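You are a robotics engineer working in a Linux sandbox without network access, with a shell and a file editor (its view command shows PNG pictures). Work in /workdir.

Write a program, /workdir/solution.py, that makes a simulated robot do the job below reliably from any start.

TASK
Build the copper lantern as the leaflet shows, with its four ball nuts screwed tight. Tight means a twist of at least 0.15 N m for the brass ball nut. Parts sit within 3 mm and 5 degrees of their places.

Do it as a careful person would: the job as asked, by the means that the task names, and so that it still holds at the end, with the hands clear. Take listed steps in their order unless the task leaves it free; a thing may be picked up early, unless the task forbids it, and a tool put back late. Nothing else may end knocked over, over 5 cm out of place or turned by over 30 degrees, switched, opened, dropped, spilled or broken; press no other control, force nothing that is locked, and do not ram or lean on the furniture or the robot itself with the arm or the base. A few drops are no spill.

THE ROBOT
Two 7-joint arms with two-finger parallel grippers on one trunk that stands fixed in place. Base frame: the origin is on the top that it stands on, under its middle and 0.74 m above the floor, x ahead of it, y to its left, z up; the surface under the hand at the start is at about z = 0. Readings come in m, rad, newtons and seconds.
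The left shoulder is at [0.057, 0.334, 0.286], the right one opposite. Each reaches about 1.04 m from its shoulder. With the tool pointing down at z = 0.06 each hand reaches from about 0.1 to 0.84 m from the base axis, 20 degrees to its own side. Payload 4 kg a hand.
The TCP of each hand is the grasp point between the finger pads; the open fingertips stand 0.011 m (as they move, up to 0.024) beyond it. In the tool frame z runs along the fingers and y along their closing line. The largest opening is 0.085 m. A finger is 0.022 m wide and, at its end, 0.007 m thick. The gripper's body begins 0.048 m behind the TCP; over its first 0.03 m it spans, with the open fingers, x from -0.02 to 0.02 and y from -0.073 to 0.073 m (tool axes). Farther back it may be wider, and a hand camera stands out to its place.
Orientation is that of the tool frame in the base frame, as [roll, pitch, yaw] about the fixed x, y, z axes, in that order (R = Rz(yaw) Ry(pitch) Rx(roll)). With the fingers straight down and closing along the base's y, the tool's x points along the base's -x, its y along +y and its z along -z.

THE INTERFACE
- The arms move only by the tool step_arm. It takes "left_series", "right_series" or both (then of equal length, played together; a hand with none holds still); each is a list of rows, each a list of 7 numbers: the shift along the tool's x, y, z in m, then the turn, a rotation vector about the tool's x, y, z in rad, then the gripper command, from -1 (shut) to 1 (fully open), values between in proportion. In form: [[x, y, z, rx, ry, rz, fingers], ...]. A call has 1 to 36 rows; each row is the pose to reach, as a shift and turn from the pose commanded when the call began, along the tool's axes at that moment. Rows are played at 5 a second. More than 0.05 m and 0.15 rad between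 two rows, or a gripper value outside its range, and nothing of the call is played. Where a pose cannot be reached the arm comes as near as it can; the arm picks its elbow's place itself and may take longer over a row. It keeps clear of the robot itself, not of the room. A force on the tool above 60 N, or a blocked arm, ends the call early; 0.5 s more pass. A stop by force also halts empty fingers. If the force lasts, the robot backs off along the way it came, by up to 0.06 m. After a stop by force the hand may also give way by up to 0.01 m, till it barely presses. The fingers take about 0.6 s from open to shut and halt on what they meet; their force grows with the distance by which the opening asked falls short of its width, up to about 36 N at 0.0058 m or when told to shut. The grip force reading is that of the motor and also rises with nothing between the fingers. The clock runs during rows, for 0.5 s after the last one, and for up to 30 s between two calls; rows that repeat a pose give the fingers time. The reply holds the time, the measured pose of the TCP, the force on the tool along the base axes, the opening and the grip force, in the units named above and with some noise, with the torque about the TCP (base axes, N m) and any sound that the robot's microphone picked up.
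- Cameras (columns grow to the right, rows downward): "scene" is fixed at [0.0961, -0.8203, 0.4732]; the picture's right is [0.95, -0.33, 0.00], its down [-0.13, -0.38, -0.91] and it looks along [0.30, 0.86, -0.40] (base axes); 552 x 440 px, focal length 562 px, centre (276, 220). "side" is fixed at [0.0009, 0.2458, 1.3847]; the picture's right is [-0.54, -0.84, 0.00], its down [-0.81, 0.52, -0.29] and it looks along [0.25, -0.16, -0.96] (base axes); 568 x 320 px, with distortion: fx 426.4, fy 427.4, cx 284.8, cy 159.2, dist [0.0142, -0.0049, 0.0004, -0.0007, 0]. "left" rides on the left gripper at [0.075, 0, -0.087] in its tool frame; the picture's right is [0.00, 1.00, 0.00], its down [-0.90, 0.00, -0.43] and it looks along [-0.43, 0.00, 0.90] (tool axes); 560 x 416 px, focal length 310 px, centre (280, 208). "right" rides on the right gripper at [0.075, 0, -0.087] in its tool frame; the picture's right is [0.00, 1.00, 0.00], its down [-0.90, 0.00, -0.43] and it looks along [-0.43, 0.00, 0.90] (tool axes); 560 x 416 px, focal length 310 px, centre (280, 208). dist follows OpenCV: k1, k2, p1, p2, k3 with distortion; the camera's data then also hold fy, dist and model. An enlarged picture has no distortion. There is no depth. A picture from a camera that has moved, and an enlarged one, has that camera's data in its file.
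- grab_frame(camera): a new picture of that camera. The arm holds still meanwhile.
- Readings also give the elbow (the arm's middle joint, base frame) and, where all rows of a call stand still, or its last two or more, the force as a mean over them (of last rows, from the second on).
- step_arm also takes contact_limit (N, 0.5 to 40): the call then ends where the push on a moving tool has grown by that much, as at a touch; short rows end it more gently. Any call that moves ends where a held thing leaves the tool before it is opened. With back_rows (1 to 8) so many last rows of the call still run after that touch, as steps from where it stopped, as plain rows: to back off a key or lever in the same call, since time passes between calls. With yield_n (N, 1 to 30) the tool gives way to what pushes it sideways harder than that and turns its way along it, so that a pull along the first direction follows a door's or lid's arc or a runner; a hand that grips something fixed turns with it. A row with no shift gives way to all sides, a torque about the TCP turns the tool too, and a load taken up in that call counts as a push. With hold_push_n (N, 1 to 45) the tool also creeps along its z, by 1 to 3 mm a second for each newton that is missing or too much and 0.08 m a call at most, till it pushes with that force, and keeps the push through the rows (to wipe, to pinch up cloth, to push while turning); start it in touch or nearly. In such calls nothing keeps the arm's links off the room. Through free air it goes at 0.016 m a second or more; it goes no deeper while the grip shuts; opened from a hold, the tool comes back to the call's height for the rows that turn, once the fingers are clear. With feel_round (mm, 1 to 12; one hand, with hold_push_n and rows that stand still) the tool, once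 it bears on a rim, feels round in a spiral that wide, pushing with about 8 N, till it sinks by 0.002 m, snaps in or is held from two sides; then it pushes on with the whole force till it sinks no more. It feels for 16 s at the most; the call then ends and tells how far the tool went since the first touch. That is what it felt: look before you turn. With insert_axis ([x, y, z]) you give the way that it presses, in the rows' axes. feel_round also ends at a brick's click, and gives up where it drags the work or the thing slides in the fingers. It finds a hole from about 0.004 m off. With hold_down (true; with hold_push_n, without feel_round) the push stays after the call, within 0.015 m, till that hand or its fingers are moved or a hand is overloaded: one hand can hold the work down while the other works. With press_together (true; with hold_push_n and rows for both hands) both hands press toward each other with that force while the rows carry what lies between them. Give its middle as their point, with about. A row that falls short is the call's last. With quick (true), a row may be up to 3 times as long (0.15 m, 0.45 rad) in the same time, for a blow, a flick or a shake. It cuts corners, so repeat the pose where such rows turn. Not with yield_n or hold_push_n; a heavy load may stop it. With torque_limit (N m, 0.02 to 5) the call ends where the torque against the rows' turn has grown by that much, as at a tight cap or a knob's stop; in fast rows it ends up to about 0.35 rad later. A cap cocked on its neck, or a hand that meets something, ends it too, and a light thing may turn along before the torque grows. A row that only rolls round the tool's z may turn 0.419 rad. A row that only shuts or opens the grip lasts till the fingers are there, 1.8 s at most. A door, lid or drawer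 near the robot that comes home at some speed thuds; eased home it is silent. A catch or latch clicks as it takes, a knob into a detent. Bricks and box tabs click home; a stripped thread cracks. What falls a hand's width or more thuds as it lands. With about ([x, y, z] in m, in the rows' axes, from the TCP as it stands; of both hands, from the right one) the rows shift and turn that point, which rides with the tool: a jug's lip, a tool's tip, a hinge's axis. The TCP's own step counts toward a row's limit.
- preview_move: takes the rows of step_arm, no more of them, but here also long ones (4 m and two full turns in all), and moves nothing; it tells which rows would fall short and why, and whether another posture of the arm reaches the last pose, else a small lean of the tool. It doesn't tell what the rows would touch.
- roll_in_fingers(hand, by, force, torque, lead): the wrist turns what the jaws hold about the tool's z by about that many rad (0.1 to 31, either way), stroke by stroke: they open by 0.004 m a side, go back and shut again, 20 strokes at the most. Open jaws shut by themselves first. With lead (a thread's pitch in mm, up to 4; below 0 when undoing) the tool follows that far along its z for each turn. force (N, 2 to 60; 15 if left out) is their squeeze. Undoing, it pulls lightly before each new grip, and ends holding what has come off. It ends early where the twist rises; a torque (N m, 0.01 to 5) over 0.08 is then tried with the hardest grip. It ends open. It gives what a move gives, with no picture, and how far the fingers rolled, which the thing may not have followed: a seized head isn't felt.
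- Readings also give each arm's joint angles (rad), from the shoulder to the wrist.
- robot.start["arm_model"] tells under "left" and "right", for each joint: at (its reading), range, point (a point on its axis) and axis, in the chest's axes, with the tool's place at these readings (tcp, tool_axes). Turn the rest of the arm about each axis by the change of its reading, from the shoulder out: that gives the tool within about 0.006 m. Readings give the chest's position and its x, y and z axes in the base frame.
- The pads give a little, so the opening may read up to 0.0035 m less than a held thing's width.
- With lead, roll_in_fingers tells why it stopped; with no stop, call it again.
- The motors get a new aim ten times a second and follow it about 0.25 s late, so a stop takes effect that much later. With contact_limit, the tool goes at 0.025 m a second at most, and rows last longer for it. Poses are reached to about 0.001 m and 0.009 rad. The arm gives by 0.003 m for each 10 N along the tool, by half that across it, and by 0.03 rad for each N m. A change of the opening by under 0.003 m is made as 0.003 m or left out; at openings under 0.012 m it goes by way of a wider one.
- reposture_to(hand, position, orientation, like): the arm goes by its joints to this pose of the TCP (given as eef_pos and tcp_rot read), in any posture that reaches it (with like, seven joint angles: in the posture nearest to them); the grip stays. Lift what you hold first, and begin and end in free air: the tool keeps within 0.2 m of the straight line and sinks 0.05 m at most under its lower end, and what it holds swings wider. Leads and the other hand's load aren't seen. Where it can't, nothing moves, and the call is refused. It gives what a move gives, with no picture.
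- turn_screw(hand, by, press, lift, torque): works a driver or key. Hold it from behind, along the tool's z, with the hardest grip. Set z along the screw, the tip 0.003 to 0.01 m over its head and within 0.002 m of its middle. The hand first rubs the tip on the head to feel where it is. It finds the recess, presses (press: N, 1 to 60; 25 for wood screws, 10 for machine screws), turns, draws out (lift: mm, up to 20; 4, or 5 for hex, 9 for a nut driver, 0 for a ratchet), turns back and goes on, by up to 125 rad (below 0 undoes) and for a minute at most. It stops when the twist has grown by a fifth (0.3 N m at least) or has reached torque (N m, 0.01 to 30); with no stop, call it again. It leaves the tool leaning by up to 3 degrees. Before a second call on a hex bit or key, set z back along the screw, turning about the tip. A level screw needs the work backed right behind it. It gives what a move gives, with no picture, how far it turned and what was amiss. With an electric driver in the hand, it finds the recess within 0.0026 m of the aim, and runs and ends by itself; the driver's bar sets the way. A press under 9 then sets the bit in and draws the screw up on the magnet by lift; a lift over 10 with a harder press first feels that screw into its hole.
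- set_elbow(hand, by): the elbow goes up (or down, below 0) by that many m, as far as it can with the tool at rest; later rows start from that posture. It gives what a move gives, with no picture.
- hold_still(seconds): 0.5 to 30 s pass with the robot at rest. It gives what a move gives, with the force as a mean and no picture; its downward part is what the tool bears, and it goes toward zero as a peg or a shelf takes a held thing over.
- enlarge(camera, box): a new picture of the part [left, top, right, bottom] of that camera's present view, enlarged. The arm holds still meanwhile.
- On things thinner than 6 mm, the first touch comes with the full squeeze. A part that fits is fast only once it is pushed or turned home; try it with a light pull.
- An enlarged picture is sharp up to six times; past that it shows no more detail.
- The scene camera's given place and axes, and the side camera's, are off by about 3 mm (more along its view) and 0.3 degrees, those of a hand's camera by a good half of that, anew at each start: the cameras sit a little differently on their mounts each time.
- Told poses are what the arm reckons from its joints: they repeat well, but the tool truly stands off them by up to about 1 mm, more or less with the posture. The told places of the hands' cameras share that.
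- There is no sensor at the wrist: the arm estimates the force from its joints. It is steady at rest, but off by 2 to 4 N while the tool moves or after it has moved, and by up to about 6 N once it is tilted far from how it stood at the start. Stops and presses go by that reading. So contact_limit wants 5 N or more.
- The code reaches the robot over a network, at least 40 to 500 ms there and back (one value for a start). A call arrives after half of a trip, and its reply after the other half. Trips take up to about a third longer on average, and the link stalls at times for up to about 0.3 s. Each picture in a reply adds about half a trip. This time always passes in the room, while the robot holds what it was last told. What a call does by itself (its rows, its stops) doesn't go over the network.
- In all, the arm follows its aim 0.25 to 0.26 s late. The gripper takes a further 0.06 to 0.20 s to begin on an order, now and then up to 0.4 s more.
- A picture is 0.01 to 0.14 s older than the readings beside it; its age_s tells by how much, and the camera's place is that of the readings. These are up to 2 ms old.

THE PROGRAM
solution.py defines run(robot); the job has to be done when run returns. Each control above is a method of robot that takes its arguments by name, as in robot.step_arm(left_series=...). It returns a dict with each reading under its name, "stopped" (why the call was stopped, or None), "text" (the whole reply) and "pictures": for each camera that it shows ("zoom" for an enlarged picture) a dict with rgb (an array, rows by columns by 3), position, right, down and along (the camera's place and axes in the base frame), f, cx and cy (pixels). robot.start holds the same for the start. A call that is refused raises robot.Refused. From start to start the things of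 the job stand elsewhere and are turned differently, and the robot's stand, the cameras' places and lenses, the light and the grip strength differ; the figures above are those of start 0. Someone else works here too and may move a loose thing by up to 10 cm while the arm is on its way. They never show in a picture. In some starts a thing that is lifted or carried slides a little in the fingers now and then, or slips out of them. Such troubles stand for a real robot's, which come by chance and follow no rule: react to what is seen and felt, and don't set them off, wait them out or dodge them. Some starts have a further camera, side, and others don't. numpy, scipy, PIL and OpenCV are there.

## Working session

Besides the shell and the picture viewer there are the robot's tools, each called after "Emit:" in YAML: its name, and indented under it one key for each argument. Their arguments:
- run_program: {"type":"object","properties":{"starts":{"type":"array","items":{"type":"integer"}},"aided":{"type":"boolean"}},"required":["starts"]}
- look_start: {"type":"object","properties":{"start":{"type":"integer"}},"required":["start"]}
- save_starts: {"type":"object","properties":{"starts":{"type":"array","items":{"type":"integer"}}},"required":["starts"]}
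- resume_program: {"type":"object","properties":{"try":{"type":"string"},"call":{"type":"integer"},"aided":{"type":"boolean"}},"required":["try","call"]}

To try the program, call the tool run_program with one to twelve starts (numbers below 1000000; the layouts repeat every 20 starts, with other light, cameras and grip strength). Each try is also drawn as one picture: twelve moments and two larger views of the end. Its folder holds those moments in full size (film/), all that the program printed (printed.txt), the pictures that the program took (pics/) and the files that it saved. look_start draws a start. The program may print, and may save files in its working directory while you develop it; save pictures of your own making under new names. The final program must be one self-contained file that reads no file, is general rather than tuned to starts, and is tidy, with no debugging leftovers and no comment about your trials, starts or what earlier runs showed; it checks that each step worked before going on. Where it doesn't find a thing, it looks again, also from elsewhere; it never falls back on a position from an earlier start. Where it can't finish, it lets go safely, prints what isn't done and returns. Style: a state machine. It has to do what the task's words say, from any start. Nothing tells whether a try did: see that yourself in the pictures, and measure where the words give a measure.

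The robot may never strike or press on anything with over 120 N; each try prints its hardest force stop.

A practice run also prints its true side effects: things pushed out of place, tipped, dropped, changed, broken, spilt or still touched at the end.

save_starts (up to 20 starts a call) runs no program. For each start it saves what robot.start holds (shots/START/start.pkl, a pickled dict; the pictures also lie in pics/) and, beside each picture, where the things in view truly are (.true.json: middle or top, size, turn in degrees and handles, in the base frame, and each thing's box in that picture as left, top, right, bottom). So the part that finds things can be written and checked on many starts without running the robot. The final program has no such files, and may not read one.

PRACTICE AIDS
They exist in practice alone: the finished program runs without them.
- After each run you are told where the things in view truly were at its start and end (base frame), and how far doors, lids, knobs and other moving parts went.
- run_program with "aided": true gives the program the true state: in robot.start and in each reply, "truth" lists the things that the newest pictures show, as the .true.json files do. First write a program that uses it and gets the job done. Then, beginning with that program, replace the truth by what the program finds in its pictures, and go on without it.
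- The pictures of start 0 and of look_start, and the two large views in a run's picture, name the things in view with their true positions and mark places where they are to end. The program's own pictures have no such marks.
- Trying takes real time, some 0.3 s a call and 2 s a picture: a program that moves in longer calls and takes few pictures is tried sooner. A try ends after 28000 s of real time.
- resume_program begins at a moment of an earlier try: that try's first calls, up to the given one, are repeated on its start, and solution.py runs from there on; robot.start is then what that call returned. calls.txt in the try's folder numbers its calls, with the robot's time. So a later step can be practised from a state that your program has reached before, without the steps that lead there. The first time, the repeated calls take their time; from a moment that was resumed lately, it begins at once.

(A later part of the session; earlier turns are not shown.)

```bash
cd /workdir; wc -l src/*; cat src/a_geometry.py src/b_models.py
```

```text
   92 src/a_geometry.py
  214 src/b_models.py
  321 src/c_vision.py
  222 src/d_arm.py
  364 src/e_world.py
  463 src/f_machine.py
 1676 total
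"""Builds the copper lantern with two arms, guided by the hand cameras."""
import contextlib
import enum
import functools
import itertools

import cv2
import numpy as np
from scipy import ndimage
from scipy.optimize import least_squares
from scipy.spatial import ConvexHull
from scipy.spatial.transform import Rotation

MM = 0.001
UP = np.array([0.0, 0.0, 1.0])
QUARTERS = [k * np.pi / 2 for k in range(4)]


class Trouble(Exception):
    """A step did not work out; the state machine decides how to go on."""


# ---------------------------------------------------------------- poses (4 x 4)

def pose(position=(0, 0, 0), turn=(0, 0, 0)):
    T = np.eye(4)
    T[:3, :3] = Rotation.from_rotvec(np.array(turn, float)).as_matrix()
    T[:3, 3] = position
    return T


def upright(x=0.0, y=0.0, z=0.0, yaw=0.0):
    return pose((x, y, z), (0, 0, yaw))


def inv(T):
    out = np.eye(4)
    out[:3, :3] = T[:3, :3].T
    out[:3, 3] = -T[:3, :3].T @ T[:3, 3]
    return out


def apply(T, points):
    return np.asarray(points, float) @ T[:3, :3].T + T[:3, 3]


def shifted(T, by):
    out = T.copy()
    out[:3, 3] += by
    return out


def raised(T, by):
    return shifted(T, UP * by)


def turn_of(T):
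    return Rotation.from_matrix(T[:3, :3]).as_rotvec()


def yaw_of(T):
    return np.arctan2(T[1, 0] - T[0, 1], T[0, 0] + T[1, 1])


def level(T):
    return upright(*T[:3, 3], yaw_of(T))


def grounded(T):
    return upright(*T[:2, 3], 0, yaw_of(T))


def tilt_of(T):
    return np.arccos(np.clip(T[2, 2], -1, 1))


def wrap(angle, period=2 * np.pi):
    return (angle + period / 2) % period - period / 2


def norm(v):
    return np.linalg.norm(v, axis=-1)


def unit(v):
    return v / np.maximum(norm(v), 1e-12)[..., None]


def apart(A, B):
    """Level distance between two poses."""
    return norm(A[:2, 3] - B[:2, 3])


# ---------------------------------------------------------------- models (drawn in mm)

class Solid:
    """A convex body, for clearances and for what hides what."""

    def __init__(self, corners):
        self.corners = np.array(corners, float) * MM
        hull = ConvexHull(self.corners)
        planes = np.unique(hull.equations.round(6), axis=0)
        self.normals, self.offsets = planes[:, :3], planes[:, 3]
        self.triangles = self.corners[hull.simplices]

    def gap(self, points):
        """Distance of points from the body (never too large), below 0 inside."""
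        return (points @ self.normals.T + self.offsets).max(axis=-1)

    def hides(self, eye, points, grown):
        """Which points the body, grown by a margin, hides from the eye."""
        start = self.normals @ eye + self.offsets - grown
        slope = (points - eye) @ self.normals.T
        cross = -start / np.where(np.abs(slope) < 1e-9, 1e-9, slope)
        enter = np.where(slope < -1e-9, cross, 0).max(axis=1)
        leave = np.where(slope < -1e-9, 1, cross).min(axis=1)
        return enter < np.minimum(leave, 1)

    def skin(self, spacing):
        points = []
        for a, b, c in self.triangles:
            n = int(max(norm(b - a), norm(c - a), norm(c - b)) / spacing) + 1
            i, j = np.triu_indices(n + 1)
            points.append(a + np.outer(i / n, b - a) + np.outer((j - i) / n, c - a))
        points = np.vstack(points)
        return points[np.unique((points / spacing).round(), axis=0, return_index=True)[1]]


def block(half_x, half_y, low, high, at=(0, 0)):
    return Solid([(at[0] + x, at[1] + y, z)
                  for x in (-half_x, half_x) for y in (-half_y, half_y) for z in (low, high)])


def drum(radius, low, high, at=(0, 0), top_at=None):
    angles = np.arange(16) * np.pi / 8
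    return Solid([(x + radius * np.cos(a), y + radius * np.sin(a), z)
                  for a in angles for z, (x, y) in ((low, at), (high, top_at or at))])


# An edge is a row per sample: point, tangent and, for the outline of a round body, its radius.

def line(a, b, count, radius=0.0):
    a, b = np.array(a, float), np.array(b, float)
    points = a + np.outer((np.arange(count) + 0.5) / count, b - a)
    return np.c_[points * MM, np.tile(unit(b - a), (count, 1)), np.full(count, radius * MM)]


def ring(radius, z, count, at=(0, 0)):
    a = (np.arange(count) + 0.5) * 2 * np.pi / count
    points = np.c_[at[0] + radius * np.cos(a), at[1] + radius * np.sin(a), np.full(count, z)]
    return np.c_[points * MM, -np.sin(a), np.cos(a), np.zeros((count, 2))]


def rectangle(half_x, half_y, z, counts, at=(0, 0)):
    x, y = at
    return np.vstack(
        [line((x - half_x, y + s * half_y, z), (x + half_x, y + s * half_y, z), counts[0]) for s in (-1, 1)]
        + [line((x + s * half_x, y - half_y, z), (x + s * half_x, y + half_y, z), counts[1]) for s in (-1, 1)])


def tube(radius, low, high, count, at=(0, 0)):
    return np.vstack([line((*at, low), (*at, high), count, s * radius) for s in (-1, 1)])


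def dome(radius, z, count):
    edge = ring(0, z, count)
    edge[:, 6] = radius * MM
    return edge


def placed(edge, T):
    return np.c_[apply(T, edge[:, :3]), edge[:, 3:6] @ T[:3, :3].T, edge[:, 6]]


def round_spots(radius, z, count=4):
    return ring(radius, z, count)[:, :3]


class Shape:
    """Outline, bodies and colour of one kind of thing. Its origin is the middle of its foot.

    `bold` edges show from afar and `fine` ones only from near by. `period` is the turn about z
    after which it looks the same (0 if round). `spots` are points that show its `colour`.
    """

    def __init__(self, name, bold, fine, solids, period=0.0, colour=None, spots=None, stored_at=0):
        self.name, self.solids, self.period = name, solids, period
        self.bold, self.edges = np.vstack(bold), np.vstack(bold + fine)
        self.colour, self.spots = colour, spots
        self.stored_at = stored_at * MM
        self.corners = np.vstack([s.corners for s in solids])
        self.radius = norm(self.corners[:, :2]).max()
        self.height = self.corners[:, 2].max()
        self.middle = UP * self.height / 2


RODS = [(52, 52), (-52, 52), (-52, -52), (52, -52)]

BASE = Shape(
    "lantern base",
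    [rectangle(68, 68, 25, (10, 10)), ring(19.5, 25, 12)]
    + [rectangle(43.1, 3.5, 25, (6, 1), (0, s)) for s in (-52, 52)]
    + [rectangle(3.5, 43.1, 25, (1, 6), (s, 0)) for s in (-52, 52)],
    [rectangle(68, 68, 25, (16, 16)), rectangle(68, 68, 0, (8, 8)), ring(19.5, 25, 28)]
    + [rectangle(43.1, 3.5, 25, (8, 2), (0, s)) for s in (-52, 52)]
    + [rectangle(3.5, 43.1, 25, (2, 8), (s, 0)) for s in (-52, 52)]
    + [edge for at in RODS for edge in (tube(2.8, 32, 132, 12, at), tube(3, 135.5, 143, 5, at), ring(2, 145, 12, at))],
    [block(68, 68, 0, 25)] + [drum(3, 25, 145, at) for at in RODS],
    np.pi / 2, "walnut", np.vstack([round_spots(26, 25), round_spots(42, 25, 6)]))

ROD_TIP = Shape("rod tip", [ring(2, 145, 24), tube(3, 136.5, 143, 8)], [], [drum(3, 130, 144)])

HOLDER = Shape(
    "candle holder",
    [ring(23.5, 36, 32)],
    [ring(23.5, 36, 28), ring(21.1, 36, 48), ring(23.5, 26, 40), ring(17.9, 6.8, 40), ring(17.9, 0.6, 40)],
    [drum(23.5, 26, 36), drum(17.9, 0, 7), drum(6, 7, 26)],
    0, "copper", round_spots(15, 33, 6))

TEA_LIGHT = Shape(
    "tea light",
    [ring(19.1, 18.4, 32)], [ring(19.1, 18.4, 48), ring(19, 0, 40), tube(19, 3, 16, 4)], [drum(19, 0, 18.5)],
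    0, "white", round_spots(12, 19, 6))

POST = Shape(
    "post",
    [ring(7.45, 100, 12), ring(4.3, 100, 8), tube(7.45, 10, 90, 6)],
    [ring(7.45, 100, 32), ring(4.3, 100, 20), tube(7.45, 8, 92, 18), ring(7.45, 93.3, 24),
     ring(7.45, 7, 32), ring(7.45, 0, 40)],
    [drum(7.4, 0, 100)],
    0, "metal", np.array([(0, 0, z * MM) for z in (30, 50, 70, 85)]), stored_at=10)

PANE = Shape(
    "pane",
    [rectangle(41.45, 2.2, 110, (10, 1))]
    + [line((x, y, 20), (x, y, 106), 3) for x in (-41.8, 41.8) for y in (-2.4, 2.4)],
    [rectangle(41.45, 2.2, 110, (12, 0))]
    + [line((s * x, -1.2, z), (s * x, 1.2, z), 12) for s in (-1, 1) for x, z in ((41.45, 110), (41.8, 0.4))]
    + [line((x, -1.4, 105), (x, 1.4, 105), 4) for x in (-41.8, 41.8)]
    + [line((x, y, 3), (x, y, 104), 12) for x in (-41.8, 41.8) for y in (-2.4, 2.4)],
    [block(41.8, 2.4, 0, 110)],
    np.pi, "metal", np.array([(0, 0, z * MM) for z in (40, 60, 80, 100)]), stored_at=6)

FRAME = Shape(
    "top frame",
    [rectangle(65.9, 65.9, 10, (10, 10)), rectangle(37, 37, 10, (6, 6))] + [ring(4.9, 10, 4, at) for at in RODS],
    [rectangle(65.9, 65.9, 10, (22, 22)), rectangle(37, 37, 10, (14, 14)), rectangle(66, 66, 0, (10, 10))]
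    + [ring(4.9, 10, 12, at) for at in RODS],
    [block(66, 15, 0, 10, (0, s)) for s in (-51, 51)] + [block(15, 66, 0, 10, (s, 0)) for s in (-51, 51)],
    np.pi / 2, "walnut", round_spots(58, 10, 8), stored_at=12)

NUT = Shape(
    "ball nut",
    [ring(12.9, 14.4, 24)], [ring(12.9, 14.4, 56), ring(12.9, 4.3, 48), dome(9, 14.7, 32), ring(9.1, 14.4, 24)],
    [drum(12.7, 4.3, 14.4), drum(7, 0, 20)],
    0, "brass", np.vstack([round_spots(5, 20, 3), round_spots(9.5, 14, 5)]), stored_at=10)

VENTS = [placed(ring(3.05, 0, 6), upright(yaw=a) @ pose((21.95 * MM, y * MM, 29.8 * MM), (0, 0.905, 0)))
         for a in QUARTERS for y in (-8, 0, 8)]

ROOF = Shape(
    "roof",
    [rectangle(39.15, 39.15, 8, (8, 8)), ring(6, 73, 6)]
    + [line((x, y, 8), (x / 5, y / 5, 48), 3) for x in (-39, 39) for y in (-39, 39)],
    [rectangle(39.15, 39.15, 8, (18, 18)), ring(6, 73, 24), ring(9, 70, 20), ring(9, 58, 20), tube(9, 59, 68, 4)]
    + VENTS,
    [Solid([(x, y, z) for x in (-39, 39) for y in (-39, 39) for z in (4, 8)] + [(0, 0, 57.5)]),
     drum(9, 58, 70), drum(6, 70, 73)],
    np.pi / 2, "copper", round_spots(30, 18, 8))

POST_RACK = Shape("post rack", [rectangle(52, 104.5, 10, (10, 18))], [],
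                  [block(52, 104.5, 0, 10)] + [drum(3, 10, 40, (-32, y)) for y in (-78, -26, 26, 78)], 2 * np.pi)
PANE_RACK = Shape("pane rack", [rectangle(55, 100, 19, (10, 18))], [], [block(55, 100, 0, 19)], np.pi)
FRAME_REST = Shape("frame rest", [rectangle(8, 36, 12, (1, 14))], [],
                   [block(8, 60, 0, 12)] + [block(60, 8, 0, 12, (0, y)) for y in (-51, 51)], np.pi)

# The robot's own stand: two arm pedestals with their shoulders, and the camera mast.
STAND = ([drum(49, 0, 220, (60, y)) for y in (-330, 330)] + [drum(62, 220, 340, (60, y)) for y in (-330, 330)]
         + [drum(59, 0, 85), block(98, 34, 83, 108, (-17, 0)), drum(23, 100, 800, (2, 0), (-180, 0))])


def fingertip_reach(opening):
    """How far the fingertips stand beyond the TCP; the fingers swing forward as they shut."""
    return np.sqrt(0.057 ** 2 - (opening / 2 - 0.006) ** 2) - 0.033


def finger_solids(opening):
    half, tip = opening / 2 / MM, fingertip_reach(opening) / MM
    elbow = 63 + 10 * half / 42.5
    pad = [(half, tip), (half + 7.5, tip), (half + 14, tip - 7), (half + 14, tip - 38), (half, tip - 38)]
    link = [(half, tip - 37), (half + 20, tip - 35), (half + 31, tip - 44), (elbow, -62), (elbow, -86), (4, -86)]
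    return [Solid([(x, side * y, z) for x in (-width, width) for y, z in outline])
            for side in (-1, 1) for width, outline in ((11, pad), (20, link))]


HAND_BODY = [block(20, 42, -100, -48), drum(39, -180, -96), block(12, 16, -121, -79, (-43, 0)),
             block(18, 14, -119, -79, (83, 0)), block(17, 7, -128, -97, (52, 0)),
             block(25, 47, -168, -135, (59, 0)), drum(47, -360, -180)]


@functools.cache
def hand_skin(opening_mm):
    """Points all over the hand and wrist, in the tool frame."""
    return np.vstack([s.skin(0.005) for s in finger_solids(opening_mm * MM)]
                     + [s.skin(0.009) for s in HAND_BODY[:-1]] + [HAND_BODY[-1].skin(0.02)])
```

```bash
cd /workdir; cat src/c_vision.py
```

```text
# ---------------------------------------------------------------- vision

def camera_pose(picture):
    axes = np.column_stack([picture[k] for k in ("right", "down", "along")])
    return pose(picture["position"], Rotation.from_matrix(axes).as_rotvec())


class Lens:
    """One hand camera: its told mount, and the mounting error and colour cast found for it."""

    def __init__(self, picture, tool):
        self.mount = inv(tool) @ camera_pose(picture)
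        self.f, self.size = picture["f"], np.array(picture["rgb"].shape[1::-1])
        self.error = np.eye(4)
        self.table_colours = []


class View:
    """One picture of a hand camera, with the hand's pose at that moment."""

    def __init__(self, picture, lens, tool, opening):
        self.lens, self.rgb, self.tool = lens, picture["rgb"], tool
        self.f, self.centre = picture["f"], np.array([picture["cx"], picture["cy"]]) - 0.5
        self.size = np.array(self.rgb.shape[1::-1])
        self.smooth = cv2.GaussianBlur(self.rgb.astype(np.float32), (0, 0), 0.8)
        self.fields = {}
        self.clear = np.zeros(self.rgb.shape[:2], np.uint8)
        self.clear[3:-3, 3:-3] = 1
        for solid in finger_solids(opening):
            corners = apply(inv(lens.mount @ lens.error), solid.corners)
            corners = corners[:, None] + np.array([(1, 1, 0), (1, -1, 0), (-1, 1, 0), (-1, -1, 0)]) * 2 * MM
            outline = cv2.convexHull(self.pixels(corners).reshape(-1, 2).astype(np.int32))
            cv2.fillConvexPoly(self.clear, outline, 0)

    @property
    def camera(self):
        return self.tool @ self.lens.mount @ self.lens.error

    def pixels(self, seen):
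        """Pixels of points that are given in the camera's frame."""
        return seen[..., :2] / np.maximum(seen[..., 2:], 0.01) * self.f + self.centre

    def project(self, points):
        return self.pixels(apply(inv(self.camera), points))

    def scale(self, point):
        """Pixels per metre at a point."""
        return self.f / max(apply(inv(self.camera), point)[2], 0.03)

    def sample(self, layer, pixels):
        index = np.clip((pixels + 0.5).astype(np.int32), 0, self.size - 1)
        return layer[index[..., 1], index[..., 0]]

    def shows(self, pixels):
        return self.sample(self.clear, pixels) > 0

    def tints(self):
        """Red, blue and lightness of each pixel, against the table's own."""
        red, green, blue = np.log(self.smooth + 4).transpose(2, 0, 1)
        tints = np.dstack([red - green, blue - green, green])
        greenish = (tints[..., 0] < 0.03) & (tints[..., 1] < 0) & (green > 4) & (self.clear > 0)
        if greenish.mean() > 0.2:
            self.lens.table_colours.append(np.median(tints[greenish], axis=0))
        if not self.lens.table_colours:
            return tints - np.median(tints[self.clear > 0], axis=0)
        return tints - np.median(self.lens.table_colours, axis=0)

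    def colour(self, name):
        if name not in self.fields:
            red, blue, light = self.tints.transpose(2, 0, 1)
            glint = (light > 0.4) & (red > 0.05) | (self.smooth[..., :2].min(axis=2) > 240)
            table = (np.abs(red) < 0.08) & (np.abs(blue) < 0.09) & (light > -1.2) & (light < 0.45)
            self.fields[name] = {
                "table": table,
                "any": ~table,
                "white": (light > 0.3) & (red < 0.2) & (blue > -0.07),
                "walnut": (red > 0.2) & (blue > -0.3) & (light < 0.4),
                "copper": (red > 0.3) | glint,
                "brass": (blue < -0.25) & (red < 0.5) | glint,
                "metal": (red > 0.3) | (blue < -0.3) | glint}[name]
        return self.fields[name]

    def edge_field(self, blur):
        """Edge direction as a complex number of twice its angle, spread over `blur` pixels."""
        blur = round(max(blur, 0.7) * 2) / 2
        if blur not in self.fields:
            dx, dy = (cv2.Sobel(self.smooth, cv2.CV_32F, *d, scale=1 / 8) for d in ((1, 0), (0, 1)))
            power = (dx * dx + dy * dy).sum(axis=2)
            field = np.dstack([(dx * dx - dy * dy).sum(axis=2), 2 * (dx * dy).sum(axis=2)]) / (power + 30)[..., None]
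            field = cv2.GaussianBlur(field, (0, 0), blur) * self.clear[..., None] * np.hypot(1, blur / 1.5)
            self.fields[blur] = field[..., 0] + 1j * field[..., 1]
        return self.fields[blur]

    def trace(self, edges, poses):
        """Pixels, unit normals and camera-frame points of model edges, for a stack of poses."""
        seen = inv(self.camera) @ poses
        points = edges[:, :3] @ seen[:, :3, :3].transpose(0, 2, 1) + seen[:, None, :3, 3]
        tangents = edges[:, 3:6] @ seen[:, :3, :3].transpose(0, 2, 1)
        rounded = edges[:, 6] != 0
        if rounded.any():
            centre, axis, radius = points[:, rounded], tangents[:, rounded], edges[rounded, 6:]
            across = centre - axis * (centre * axis).sum(axis=-1, keepdims=True)
            sine = np.minimum(np.abs(radius) / np.maximum(norm(across), 1e-6)[..., None], 1)
            points[:, rounded] += (radius * np.sqrt(1 - sine ** 2) * unit(np.cross(axis, centre))
                                   - np.abs(radius) * sine * unit(across))
        along = unit(tangents[..., :2] * points[..., 2:] - points[..., :2] * tangents[..., 2:])
        return self.pixels(points), along[..., ::-1] * (1, -1), points

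    def unhidden(self, points, bodies):
        """Which camera-frame points show; bodies are (solids, pose, margin)."""
        shown = self.shows(self.pixels(points))
        for solids, T, margin in bodies:
            to_body = inv(T) @ self.camera
            for solid in solids:
                shown[shown] = ~solid.hides(to_body[:3, 3], apply(to_body, points[shown]), margin)
        return shown

    def faint(self):
        """The change per pixel below which an edge is lost in the picture's grain."""
        return 1.0 + 2.5 * np.percentile(norm(np.diff(self.smooth[::4], axis=1)), 35)

    def nearest_edges(self, pixels, normals, reach):
        """Distance in pixels along each normal to the likeliest edge, and how clear that is (0 to 1)."""
        steps = np.arange(-np.ceil(reach) - 1.5, np.ceil(reach) + 1.6, 0.5)
        profiles = []
        for aside in (-1.5, 0, 1.5):
            at = (pixels + normals[:, ::-1] * (aside, -aside))[:, None] + normals[:, None] * steps[:, None]
            profiles.append(cv2.remap(self.smooth, at.astype(np.float32), None, cv2.INTER_CUBIC,
                                      borderMode=cv2.BORDER_REPLICATE))
        profile, askew = sum(profiles) / 3, norm(profiles[2] - profiles[0])[:, 2:-2] / 3
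        slope = norm(profile[:, 2:] - profile[:, :-2])
        before, here, after, steps = slope[:, :-2], slope[:, 1:-1], slope[:, 2:], steps[2:-2]
        power = ((here > before) & (here >= after)) * np.maximum(here ** 2 - 2 * askew ** 2, 0)
        clarity = power ** 2 / (power ** 2 + self.faint ** 4)
        best = np.arange(len(pixels)), (clarity * power ** 0.25 * np.exp(-(steps / reach) ** 2 * 1.5)).argmax(axis=1)
        bend = np.minimum(before[best] - 2 * here[best] + after[best], -1e-6)
        return steps[best[1]] + np.clip(0.25 * (before[best] - after[best]) / bend, -0.5, 0.5), clarity[best]


class Match:
    """A fitted pose, the share of its visible edges that the pictures confirm, and their number."""

    def __init__(self, T, share, count):
        self.T, self.share, self.count = pose(T[:3, 3], turn_of(T)), share, count


def own_body(shape, T):
    return shape.solids, T, -0.4 * MM


def visible_edges(view, shape, edges, T, others):
    return edges[view.unhidden(view.trace(edges, T[None])[2][0], [own_body(shape, T)] + others)]


def edge_scores(view, edges, poses, blur):
    """How well a picture's edges bear out each pose."""
    field = view.edge_field(blur * view.scale(poses[len(poses) // 2, :3, 3]))
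    scores = []
    for part in np.array_split(poses, len(poses) * len(edges) // 200000 + 1):
        pixels, normals, _ = view.trace(edges, part)
        shown = view.shows(pixels).mean(axis=1)
        agree = (view.sample(field, pixels) * (normals[..., 0] - 1j * normals[..., 1]) ** 2).real
        scores.append(agree.mean(axis=1) / np.maximum(shown, 0.6))
    return np.concatenate(scores)


def moved_about(pivot, moves, T):
    """T after each move (shift and turn, in the axes of the pivot)."""
    steps = np.tile(np.eye(4), (len(moves), 1, 1))
    steps[:, :3, :3] = Rotation.from_rotvec(moves[:, 3:]).as_matrix()
    steps[:, :3, 3] = moves[:, :3]
    return pivot @ steps @ (inv(pivot) @ T)


def fit(shape, start, views, doubt, others=(), pivot=None, first=None, reach=2 * MM, edges=None):
    """Pulls the model's edges onto the pictures' edges.

    `start` is the expected pose and `doubt` its uncertainty (three shifts, three turns) about
    `pivot`. The search begins at the move `first` from there and looks `reach` far.
    """
    pivot = start if pivot is None else pivot
    edges = shape.edges if edges is None else edges
    move = np.zeros(6) if first is None else np.array(first, float)
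    probes, doubt = np.vstack([np.zeros(6), np.eye(6) * 1e-5]), np.array(doubt, float)
    for turn, width in enumerate((reach, reach * 0.7, reach * 0.4, 0.6 * MM, 0.5 * MM, 0.5 * MM)):
        T = moved_about(pivot, move[None], start)[0]
        if turn in (0, 3):
            shown = [(view, visible_edges(view, shape, edges, T, list(others))) for view in views]
            shown = [(view, rows) for view, rows in shown if len(rows) > 5]
            if not shown:
                return Match(T, 0.0, 0)
        slopes, misses, noise, spread, found = [], [], [], [], []
        for view, rows in shown:
            pixels, normals, points = view.trace(rows, moved_about(pivot, move + probes, start))
            scale = view.f / np.maximum(points[0, :, 2], 0.03)
            miss, hit = view.nearest_edges(pixels[0], normals[0], max(width * np.median(scale), 2.0))
            slopes.append(((pixels[1:] - pixels[0]) * normals[0]).sum(axis=2).T / 1e-5)
            misses.append(miss)
            found.append(hit)
            noise.append(0.3 + 0.1 * MM * scale)
            spread.append(np.maximum(0.4 * width * scale, noise[-1]))
        slopes, misses, noise, spread, found = map(np.concatenate, (slopes, misses, noise, spread, found))
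        step = np.zeros(6)
        for _ in range(4):
            weights = found / (1 + ((misses - slopes @ step) / spread) ** 2) / noise ** 2 * min(1, 40 / len(misses))
            step = np.linalg.solve((slopes.T * weights) @ slopes + np.diag(doubt ** -2.0),
                                   (slopes.T * weights) @ misses - move / doubt ** 2)
        move += step
    confirmed = found * (np.abs(misses - slopes @ step) < 2.2 * noise)
    return Match(moved_about(pivot, move[None], start)[0], confirmed.mean(), len(confirmed))


def peaks(points, scores, spacing, count):
    """Indices of the best scores whose points lie at least `spacing` apart."""
    scores, chosen = scores.copy(), []
    while len(chosen) < count and len(scores) and scores.max() > -np.inf:
        chosen.append(scores.argmax())
        scores[norm(points - points[chosen[-1]]) < spacing] = -np.inf
    return chosen


def locate(shape, start, views, spans, doubt, others=(), pivot=None, step=1.0 * MM, edges=None):
    """Searches a grid of moves within `spans` of a pose, and fits the most promising ones."""
    pivot = start if pivot is None else pivot
    edges = shape.edges if edges is None else edges
    lever = norm(apply(start, edges[:, :3]) - pivot[:3, 3]).max()
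    steps = np.array([step] * 3 + [1.5 * step / lever] * 3)
    counts = np.round(np.array(spans) / steps).astype(int)
    grid = np.stack(np.meshgrid(*(np.arange(-n, n + 1) for n in counts)), axis=-1).reshape(-1, 6)
    poses, scores = moved_about(pivot, grid * steps, start), np.zeros(len(grid))
    for view in views:
        rows = visible_edges(view, shape, edges, start, list(others))
        if len(rows) > 5:
            scores += edge_scores(view, rows[::len(rows) // 120 + 1], poses, 0.6 * step) * len(rows)
    matches = [fit(shape, start, views, doubt, others, pivot, grid[k] * steps, 1.3 * step, edges)
               for k in peaks(grid, scores, 1.9, 4)]
    return max(matches, key=lambda m: m.share * np.sqrt(m.count))


def resting_doubt(shape):
    """Uncertainty of a thing that stands on something level."""
    return [0.02, 0.02, 0.5 * MM, 0.02 if shape is PANE else 0.002, 0.002, 0.3 if shape.period else 1e-6]


def best_two(values):
    """Mean of the two best values over the views (rows)."""
    return np.sort(values, axis=0)[-2:].mean(axis=0)


def colour_share(view, shape, T, others=()):
    """Share of the shape's spots that have its colour; 0 where they don't show."""
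    spots = apply(inv(view.camera) @ T, shape.spots)
    shown = view.unhidden(spots, list(others))
    if shown.mean() < 0.5:
        return 0.0
    return view.sample(view.colour(shape.colour), view.pixels(spots[shown])).mean()


def confirm(shape, poses, views, others=()):
    """Fits the shape at those poses where two views show its colour."""
    matches = []
    for T in poses:
        good = sorted((v for v in views if colour_share(v, shape, T, others) > 0.5), key=lambda v: apart(v.camera, T))
        if len(good) >= 2:
            matches.append(fit(shape, T, good[:3], resting_doubt(shape), others, reach=3 * MM))
    return matches


def distinct(matches, count):
    """The best matches that lie apart from each other, best first."""
    places = np.array([m.T[:3, 3] for m in matches])
    return [matches[k] for k in peaks(places, np.array([m.share for m in matches]), 0.02, count)]


def detect(shape, views, places, others=(), count=1):
    """Looks for upright things of a shape with their feet at the given places; the best come first."""
    votes = []
    for view in views:
        pixels = view.project(places[:, None] + shape.spots)
        votes.append((view.sample(view.colour(shape.colour), pixels) & view.shows(pixels)).mean(axis=1))
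    places = places[best_two(votes) > 0.7]
    yaws = np.arange(0, shape.period, 4.5 * MM / shape.radius) if shape.period else [0]
    poses = np.tile([upright(yaw=a) for a in yaws], (len(places), 1, 1, 1))
    poses[..., :3, 3] = places[:, None]
    scores = np.zeros((len(views), *poses.shape[:2]))
    for k, view in enumerate(views):
        near = view.shows(view.project(places + UP * shape.bold[0, 2]))
        if near.any():
            scores[k, near] = edge_scores(view, shape.bold, poses[near].reshape(-1, 4, 4), 1.5 * MM).reshape(
                -1, len(yaws))
    scores = best_two(scores)
    proposals = [poses[k, scores[k].argmax()] for k in peaks(places, scores.max(axis=1), 0.012, 3 * count + 5)]
    return distinct(confirm(shape, proposals, views, others), count + 3)


def calibrate(lens, views, T):
    """Finds a camera's mounting error from views of the base under several headings."""
    marks = np.array([(x, y, z) for x, y in RODS for z in (25, 145)]) * MM
    for spans, doubt in (((6 * MM, 6 * MM, 0, 0, 0, 0.04), 0.02), ((0,) * 6, 0.01)):
        matches = [locate(BASE, T, [view], spans, [0.01, 0.01, 0.004, doubt, doubt, 0.1], step=1.5 * MM)
                   for view in views]
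        seen = [(view, view.project(apply(m.T, marks))) for view, m in zip(views, matches) if m.share > 0.5]
        if len(seen) < 3:
            raise Trouble("the base did not show well enough to check the camera")

        def misses(x):
            lens.error = pose(x[:3], x[3:6])
            points = apply(T @ pose(x[6:9], x[9:]), marks)
            sizes = [(view.project(points) - pixels).ravel() / view.scale(T[:3, 3]) for view, pixels in seen]
            return np.r_[np.concatenate(sizes) / (0.4 * MM), x[:3] / (2 * MM), x[3:6] / 0.004,
                         (x[8] + T[2, 3]) / (0.2 * MM), x[9:11] / 0.002]

        x = least_squares(misses, np.zeros(12), x_scale=1e-3, loss="soft_l1").x
        if np.median(np.abs(misses(x))) > 1.5:
            lens.error = np.eye(4)
            raise Trouble("the views of the base disagree")
        T = upright(*apply(T, x[6:9])[:2], 0, yaw_of(T) + x[11])
    return T
```

```bash
cd /workdir; cat src/d_arm.py
```

```text
# ---------------------------------------------------------------- arms

UPPER_ARM, FOREARM, HAND_LENGTH = 0.4208, 0.3143, 0.31
WIDEST = 0.085
LONGEST_CALL = 36
SETTLING_ROWS = 4
PITCH = 1 * MM


def tool_pose(position, heading, lean=0.0):
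    """Fingers down, the camera standing out toward `heading`, the fingers leaning that way too."""
    return upright(*position, heading) @ pose(turn=(np.pi, 0, 0)) @ pose(turn=(0, lean, 0))


def heading_of(tool):
    return np.arctan2(tool[0, 1], -tool[1, 1])


def lean_of(tool):
    return np.arctan2(tool[2, 0], -tool[2, 2])


def blend(start, end, share):
    return shifted(start @ pose(turn=share * turn_of(inv(start) @ end)), share * (end - start)[:3, 3])


def straight(start, end, stride=0.04):
    """Poses along the straight way from one pose to another."""
    count = int(max(norm((end - start)[:3, 3]) / stride, norm(turn_of(inv(start) @ end)) / 0.12)) + 1
    return [blend(start, end, k / count) for k in range(1, count + 1)]


def nearest_on(path, T):
    """The pose on a path that lies nearest to T."""
    options = []
    for a, b in zip(path, path[1:]):
        way = b[:3, 3] - a[:3, 3]
        options.append(blend(a, b, np.clip((T - a)[:3, 3] @ way / max(way @ way, 1e-12), 0, 1)))
    return min(options, key=lambda option: mismatch(option, T))


def mismatch(A, B):
    """One length for how far two poses differ in place and turn."""
    return norm(A[:3, 3] - B[:3, 3]) + 0.1 * norm(turn_of(inv(A) @ B))


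class Arm:
    """One arm with its gripper and camera. `at` is the measured pose and `aim` the commanded one."""

    def __init__(self, robot, side):
        self.robot, self.side = robot, side
        self.sign = 1 if side == "left" else -1
        self.shoulder = np.array([0.057, 0.334 * self.sign, 0.286])
        self.read(robot.start)
        self.aim, self.asked = self.at, WIDEST
        self.lens = Lens(robot.start["pictures"][side], self.at)
        self.parking = tool_pose((0.33, 0.55 * self.sign, 0.38), -self.sign * (np.pi / 2 - 0.2))

    def read(self, reply):
        turn = Rotation.from_euler("xyz", reply[self.side + "_tcp_rot"]).as_rotvec()
        self.at = pose(reply[self.side + "_eef_pos"], turn)
        self.opening = reply[self.side + "_grip_width"]
        self.joints = np.array(reply[self.side + "_joint angles"])
        return reply

    # ------------------------------------------------------------ reach

    def posture(self, tool):
        """Joint angles for a pose with the elbow on top, and the span from shoulder to wrist."""
        wrist = tool[:3, 3] - HAND_LENGTH * tool[:3, 2] - self.shoulder
        azimuth, span = np.arctan2(wrist[1], wrist[0]), norm(wrist)
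        elbow = np.arccos(np.clip((span ** 2 - UPPER_ARM ** 2 - FOREARM ** 2) / (2 * UPPER_ARM * FOREARM), -1, 1))
        lift = np.arccos(wrist[2] / span) - np.arctan2(FOREARM * np.sin(elbow), UPPER_ARM + FOREARM * np.cos(elbow))
        hand = inv(upright(yaw=azimuth) @ pose(turn=(0, lift + elbow, 0))) @ tool
        swivel = wrap(np.arctan2(hand[1, 2], hand[0, 2]), np.pi)
        hand = upright(yaw=-swivel) @ hand
        bend, roll = np.arctan2(hand[0, 2], hand[2, 2]), np.arctan2(-hand[1, 0], -hand[1, 1])
        return np.array([-azimuth, lift, 0, elbow, swivel, bend, roll]) * ([self.sign, 1] * 4)[:7], span

    def strain(self, tool):
        """How near a pose comes to the arm's limits: 0 at ease, infinite out of reach."""
        joints, span = self.posture(tool)
        spare = np.array([(span - 0.252) / 0.03, (0.722 - span) / 0.04, (1.95 - abs(joints[5])) / 0.3,
                          (2.85 - abs(joints[6])) / 0.4, (1.3 - abs(joints[4])) / 0.8, (2.1 - abs(joints[0])) / 0.3])
        return np.inf if spare.min() < 0 else (np.maximum(1 - spare, 0) ** 2).sum()

    def way(self, start, end):
        """A path through free air that keeps off the shoulder and never winds the wrist past its stop."""
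        ends = []
        for tool in (start, end):
            x, y, _ = tool[:3, 3] - HAND_LENGTH * tool[:3, 2] - self.shoulder
            azimuth = np.arctan2(y, x)
            ends.append((np.hypot(x, y), azimuth, tool[2, 3], wrap(heading_of(tool) - azimuth), lean_of(tool)))
        first, last = np.array(ends)
        if start is self.aim:
            first[3] = wrap(first[3] + self.sign * self.joints[6]) - self.sign * self.joints[6]
        sweep, nearest = last[1] - first[1], min(first[0], last[0], 0.32)

        def between(share):
            radius, azimuth, z, twist, lean = first + (last - first) * share
            radius = max(radius * np.cos(sweep / 2) / max(np.cos((share - 0.5) * sweep), 1e-3), nearest)
            tool = tool_pose((0, 0, z), azimuth + twist, lean)
            tool[:2, 3] = self.shoulder[:2] + radius * np.array([np.cos(azimuth), np.sin(azimuth)])
            return shifted(tool, HAND_LENGTH * tool[:3, 2] * (1, 1, 0))

        for count in itertools.count(2, 2):
            shares = np.linspace(0, 1, count + 1)[1:-1]
            path = [between(s - np.sin(2 * np.pi * s) / (4 * np.pi)) for s in shares] + [end]
            steps = [inv(a) @ b for a, b in zip([start] + path, path)]
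            if all(norm(D[:3, 3]) < 0.047 and norm(turn_of(D)) < 0.145 for D in steps) or count > 200:
                return path

    def can_follow(self, stations):
        """Asks the robot whether the arm gets through these poses, one after the other."""
        ways = [self.way(a, b) for a, b in zip([self.aim] + stations, stations)]
        path = [T for way in ways for T in way[::-(len(way) // (LONGEST_CALL // len(ways)) + 1)][::-1]]
        try:
            reply = self.robot.preview_move(**{self.side + "_series": self.rows(path)})
        except self.robot.Refused:
            return True
        return "every row is in reach" in reply["text"]

    # ------------------------------------------------------------ moves

    def rows(self, path):
        steps = [inv(self.aim) @ T for T in path]
        return [[*D[:3, 3].tolist(), *turn_of(D).tolist(), 2 * self.asked / WIDEST - 1] for D in steps]

    def play(self, path, **options):
        """Follows a list of poses; returns why the arm stopped early, or None."""
        while path:
            rows = list(itertools.takewhile(lambda row: norm(row[3:6]) < 3, self.rows(path[:LONGEST_CALL])))
            played, path = [self.aim] + path[:len(rows)], path[len(rows):]
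            reply = self.read(self.robot.step_arm(**{self.side + "_series": rows}, **options))
            self.aim = nearest_on(played, self.at) if reply["stopped"] else played[-1]
            if mismatch(self.aim, self.at) > 0.012:
                self.aim = self.at
                return reply["stopped"] or "the arm fell short"
            if reply["stopped"]:
                return reply["stopped"]
        return None

    def follow(self, path, **options):
        stop = self.play(path, **options)
        if stop:
            raise Trouble(f"{self.side} arm: {stop}")

    def settle_at(self, tool):
        """At rest in free air the tool follows its aim closely, so what remains is a slip in `aim`."""
        slip = mismatch(self.aim, self.at)
        self.aim = blend(self.aim, self.at, 1 if slip > 2 * MM else 0.3)
        if slip > 2 * MM:
            self.follow(straight(self.aim, tool) + [tool] * SETTLING_ROWS)

    def swing(self, tool):
        """Goes through free air and comes to rest."""
        self.follow(self.way(self.aim, tool) + [tool] * SETTLING_ROWS)
        self.settle_at(tool)

    def slide(self, tool, stride=0.03):
        """Goes straight and comes to rest."""
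        self.follow(straight(self.aim, tool, stride) + [tool] * SETTLING_ROWS)
        self.settle_at(tool)

    def nudge(self, by):
        self.follow([shifted(self.aim, by)] * SETTLING_ROWS)

    def feel(self, path, force):
        """Follows a path until the hand meets this force; returns whether it did."""
        stop = self.play(path + path[-1:] * SETTLING_ROWS, contact_limit=force)
        if stop and "as much as was asked" not in stop:
            raise Trouble(f"{self.side} arm: {stop}")
        return bool(stop)

    def rise_to(self, z):
        """Goes straight up, gently at first, and comes to rest."""
        rise = z - self.aim[2, 3]
        if rise > 2 * MM:
            eased, top = raised(self.aim, min(rise, 0.016)), raised(self.aim, rise)
            self.follow(straight(self.aim, eased, 0.0045) + straight(eased, top, 0.025) + [top] * SETTLING_ROWS)
            self.settle_at(top)

    def grip(self, opening):
        self.asked = opening
        self.follow([self.aim] * 4)

    def roll(self, by, torque):
        """Turns a nut on; returns how far the fingers rolled and whether they met the torque."""
        reply = self.read(self.robot.roll_in_fingers(hand=self.side, by=by, force=20, torque=torque, lead=PITCH / MM))
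        self.aim, self.asked = self.at, self.opening
        return reply["fingers rolled"], "the torque asked" in (reply["stopped"] or "")

    def park(self):
        """Goes out of the other arm's way, and puts the elbow back on top."""
        if mismatch(self.aim, self.parking) < 0.01:
            return
        self.swing(self.parking)
        if np.abs(self.joints - self.posture(self.parking)[0]).max() > 0.6:
            self.unwind()

    def unwind(self):
        self.read(self.robot.reposture_to(
            hand=self.side, position=self.parking[:3, 3].tolist(), like=self.posture(self.parking)[0].tolist(),
            orientation=Rotation.from_matrix(self.parking[:3, :3]).as_euler("xyz").tolist()))
        self.read(self.robot.hold_still(seconds=1))
        self.aim = self.at

    def look(self, points=None, margin=0.01):
        """A picture of the hand camera, enlarged round some points if they are given."""
        whole = self.lens.size
        corner, size = np.zeros(2), whole
        if points is not None:
            seen = apply(inv(self.at @ self.lens.mount @ self.lens.error), points)
            depths = np.maximum(seen[:, 2:], 0.03)
            low = np.clip(((seen[:, :2] - margin) / depths).min(axis=0) * self.lens.f + whole / 2, 0, whole)
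            high = np.clip(((seen[:, :2] + margin) / depths).max(axis=0) * self.lens.f + whole / 2, 0, whole)
            size = whole * np.clip(((high - low) / whole).max(), 1 / 5, 1)
            corner = np.clip((low + high - size) / 2, 0, whole - size)
        reply = self.robot.enlarge(camera=self.side, box=[round(v) for v in (*corner, *(corner + size))])
        return View(reply["pictures"]["zoom"], self.lens, self.at, max(self.opening, 7 * MM))
```

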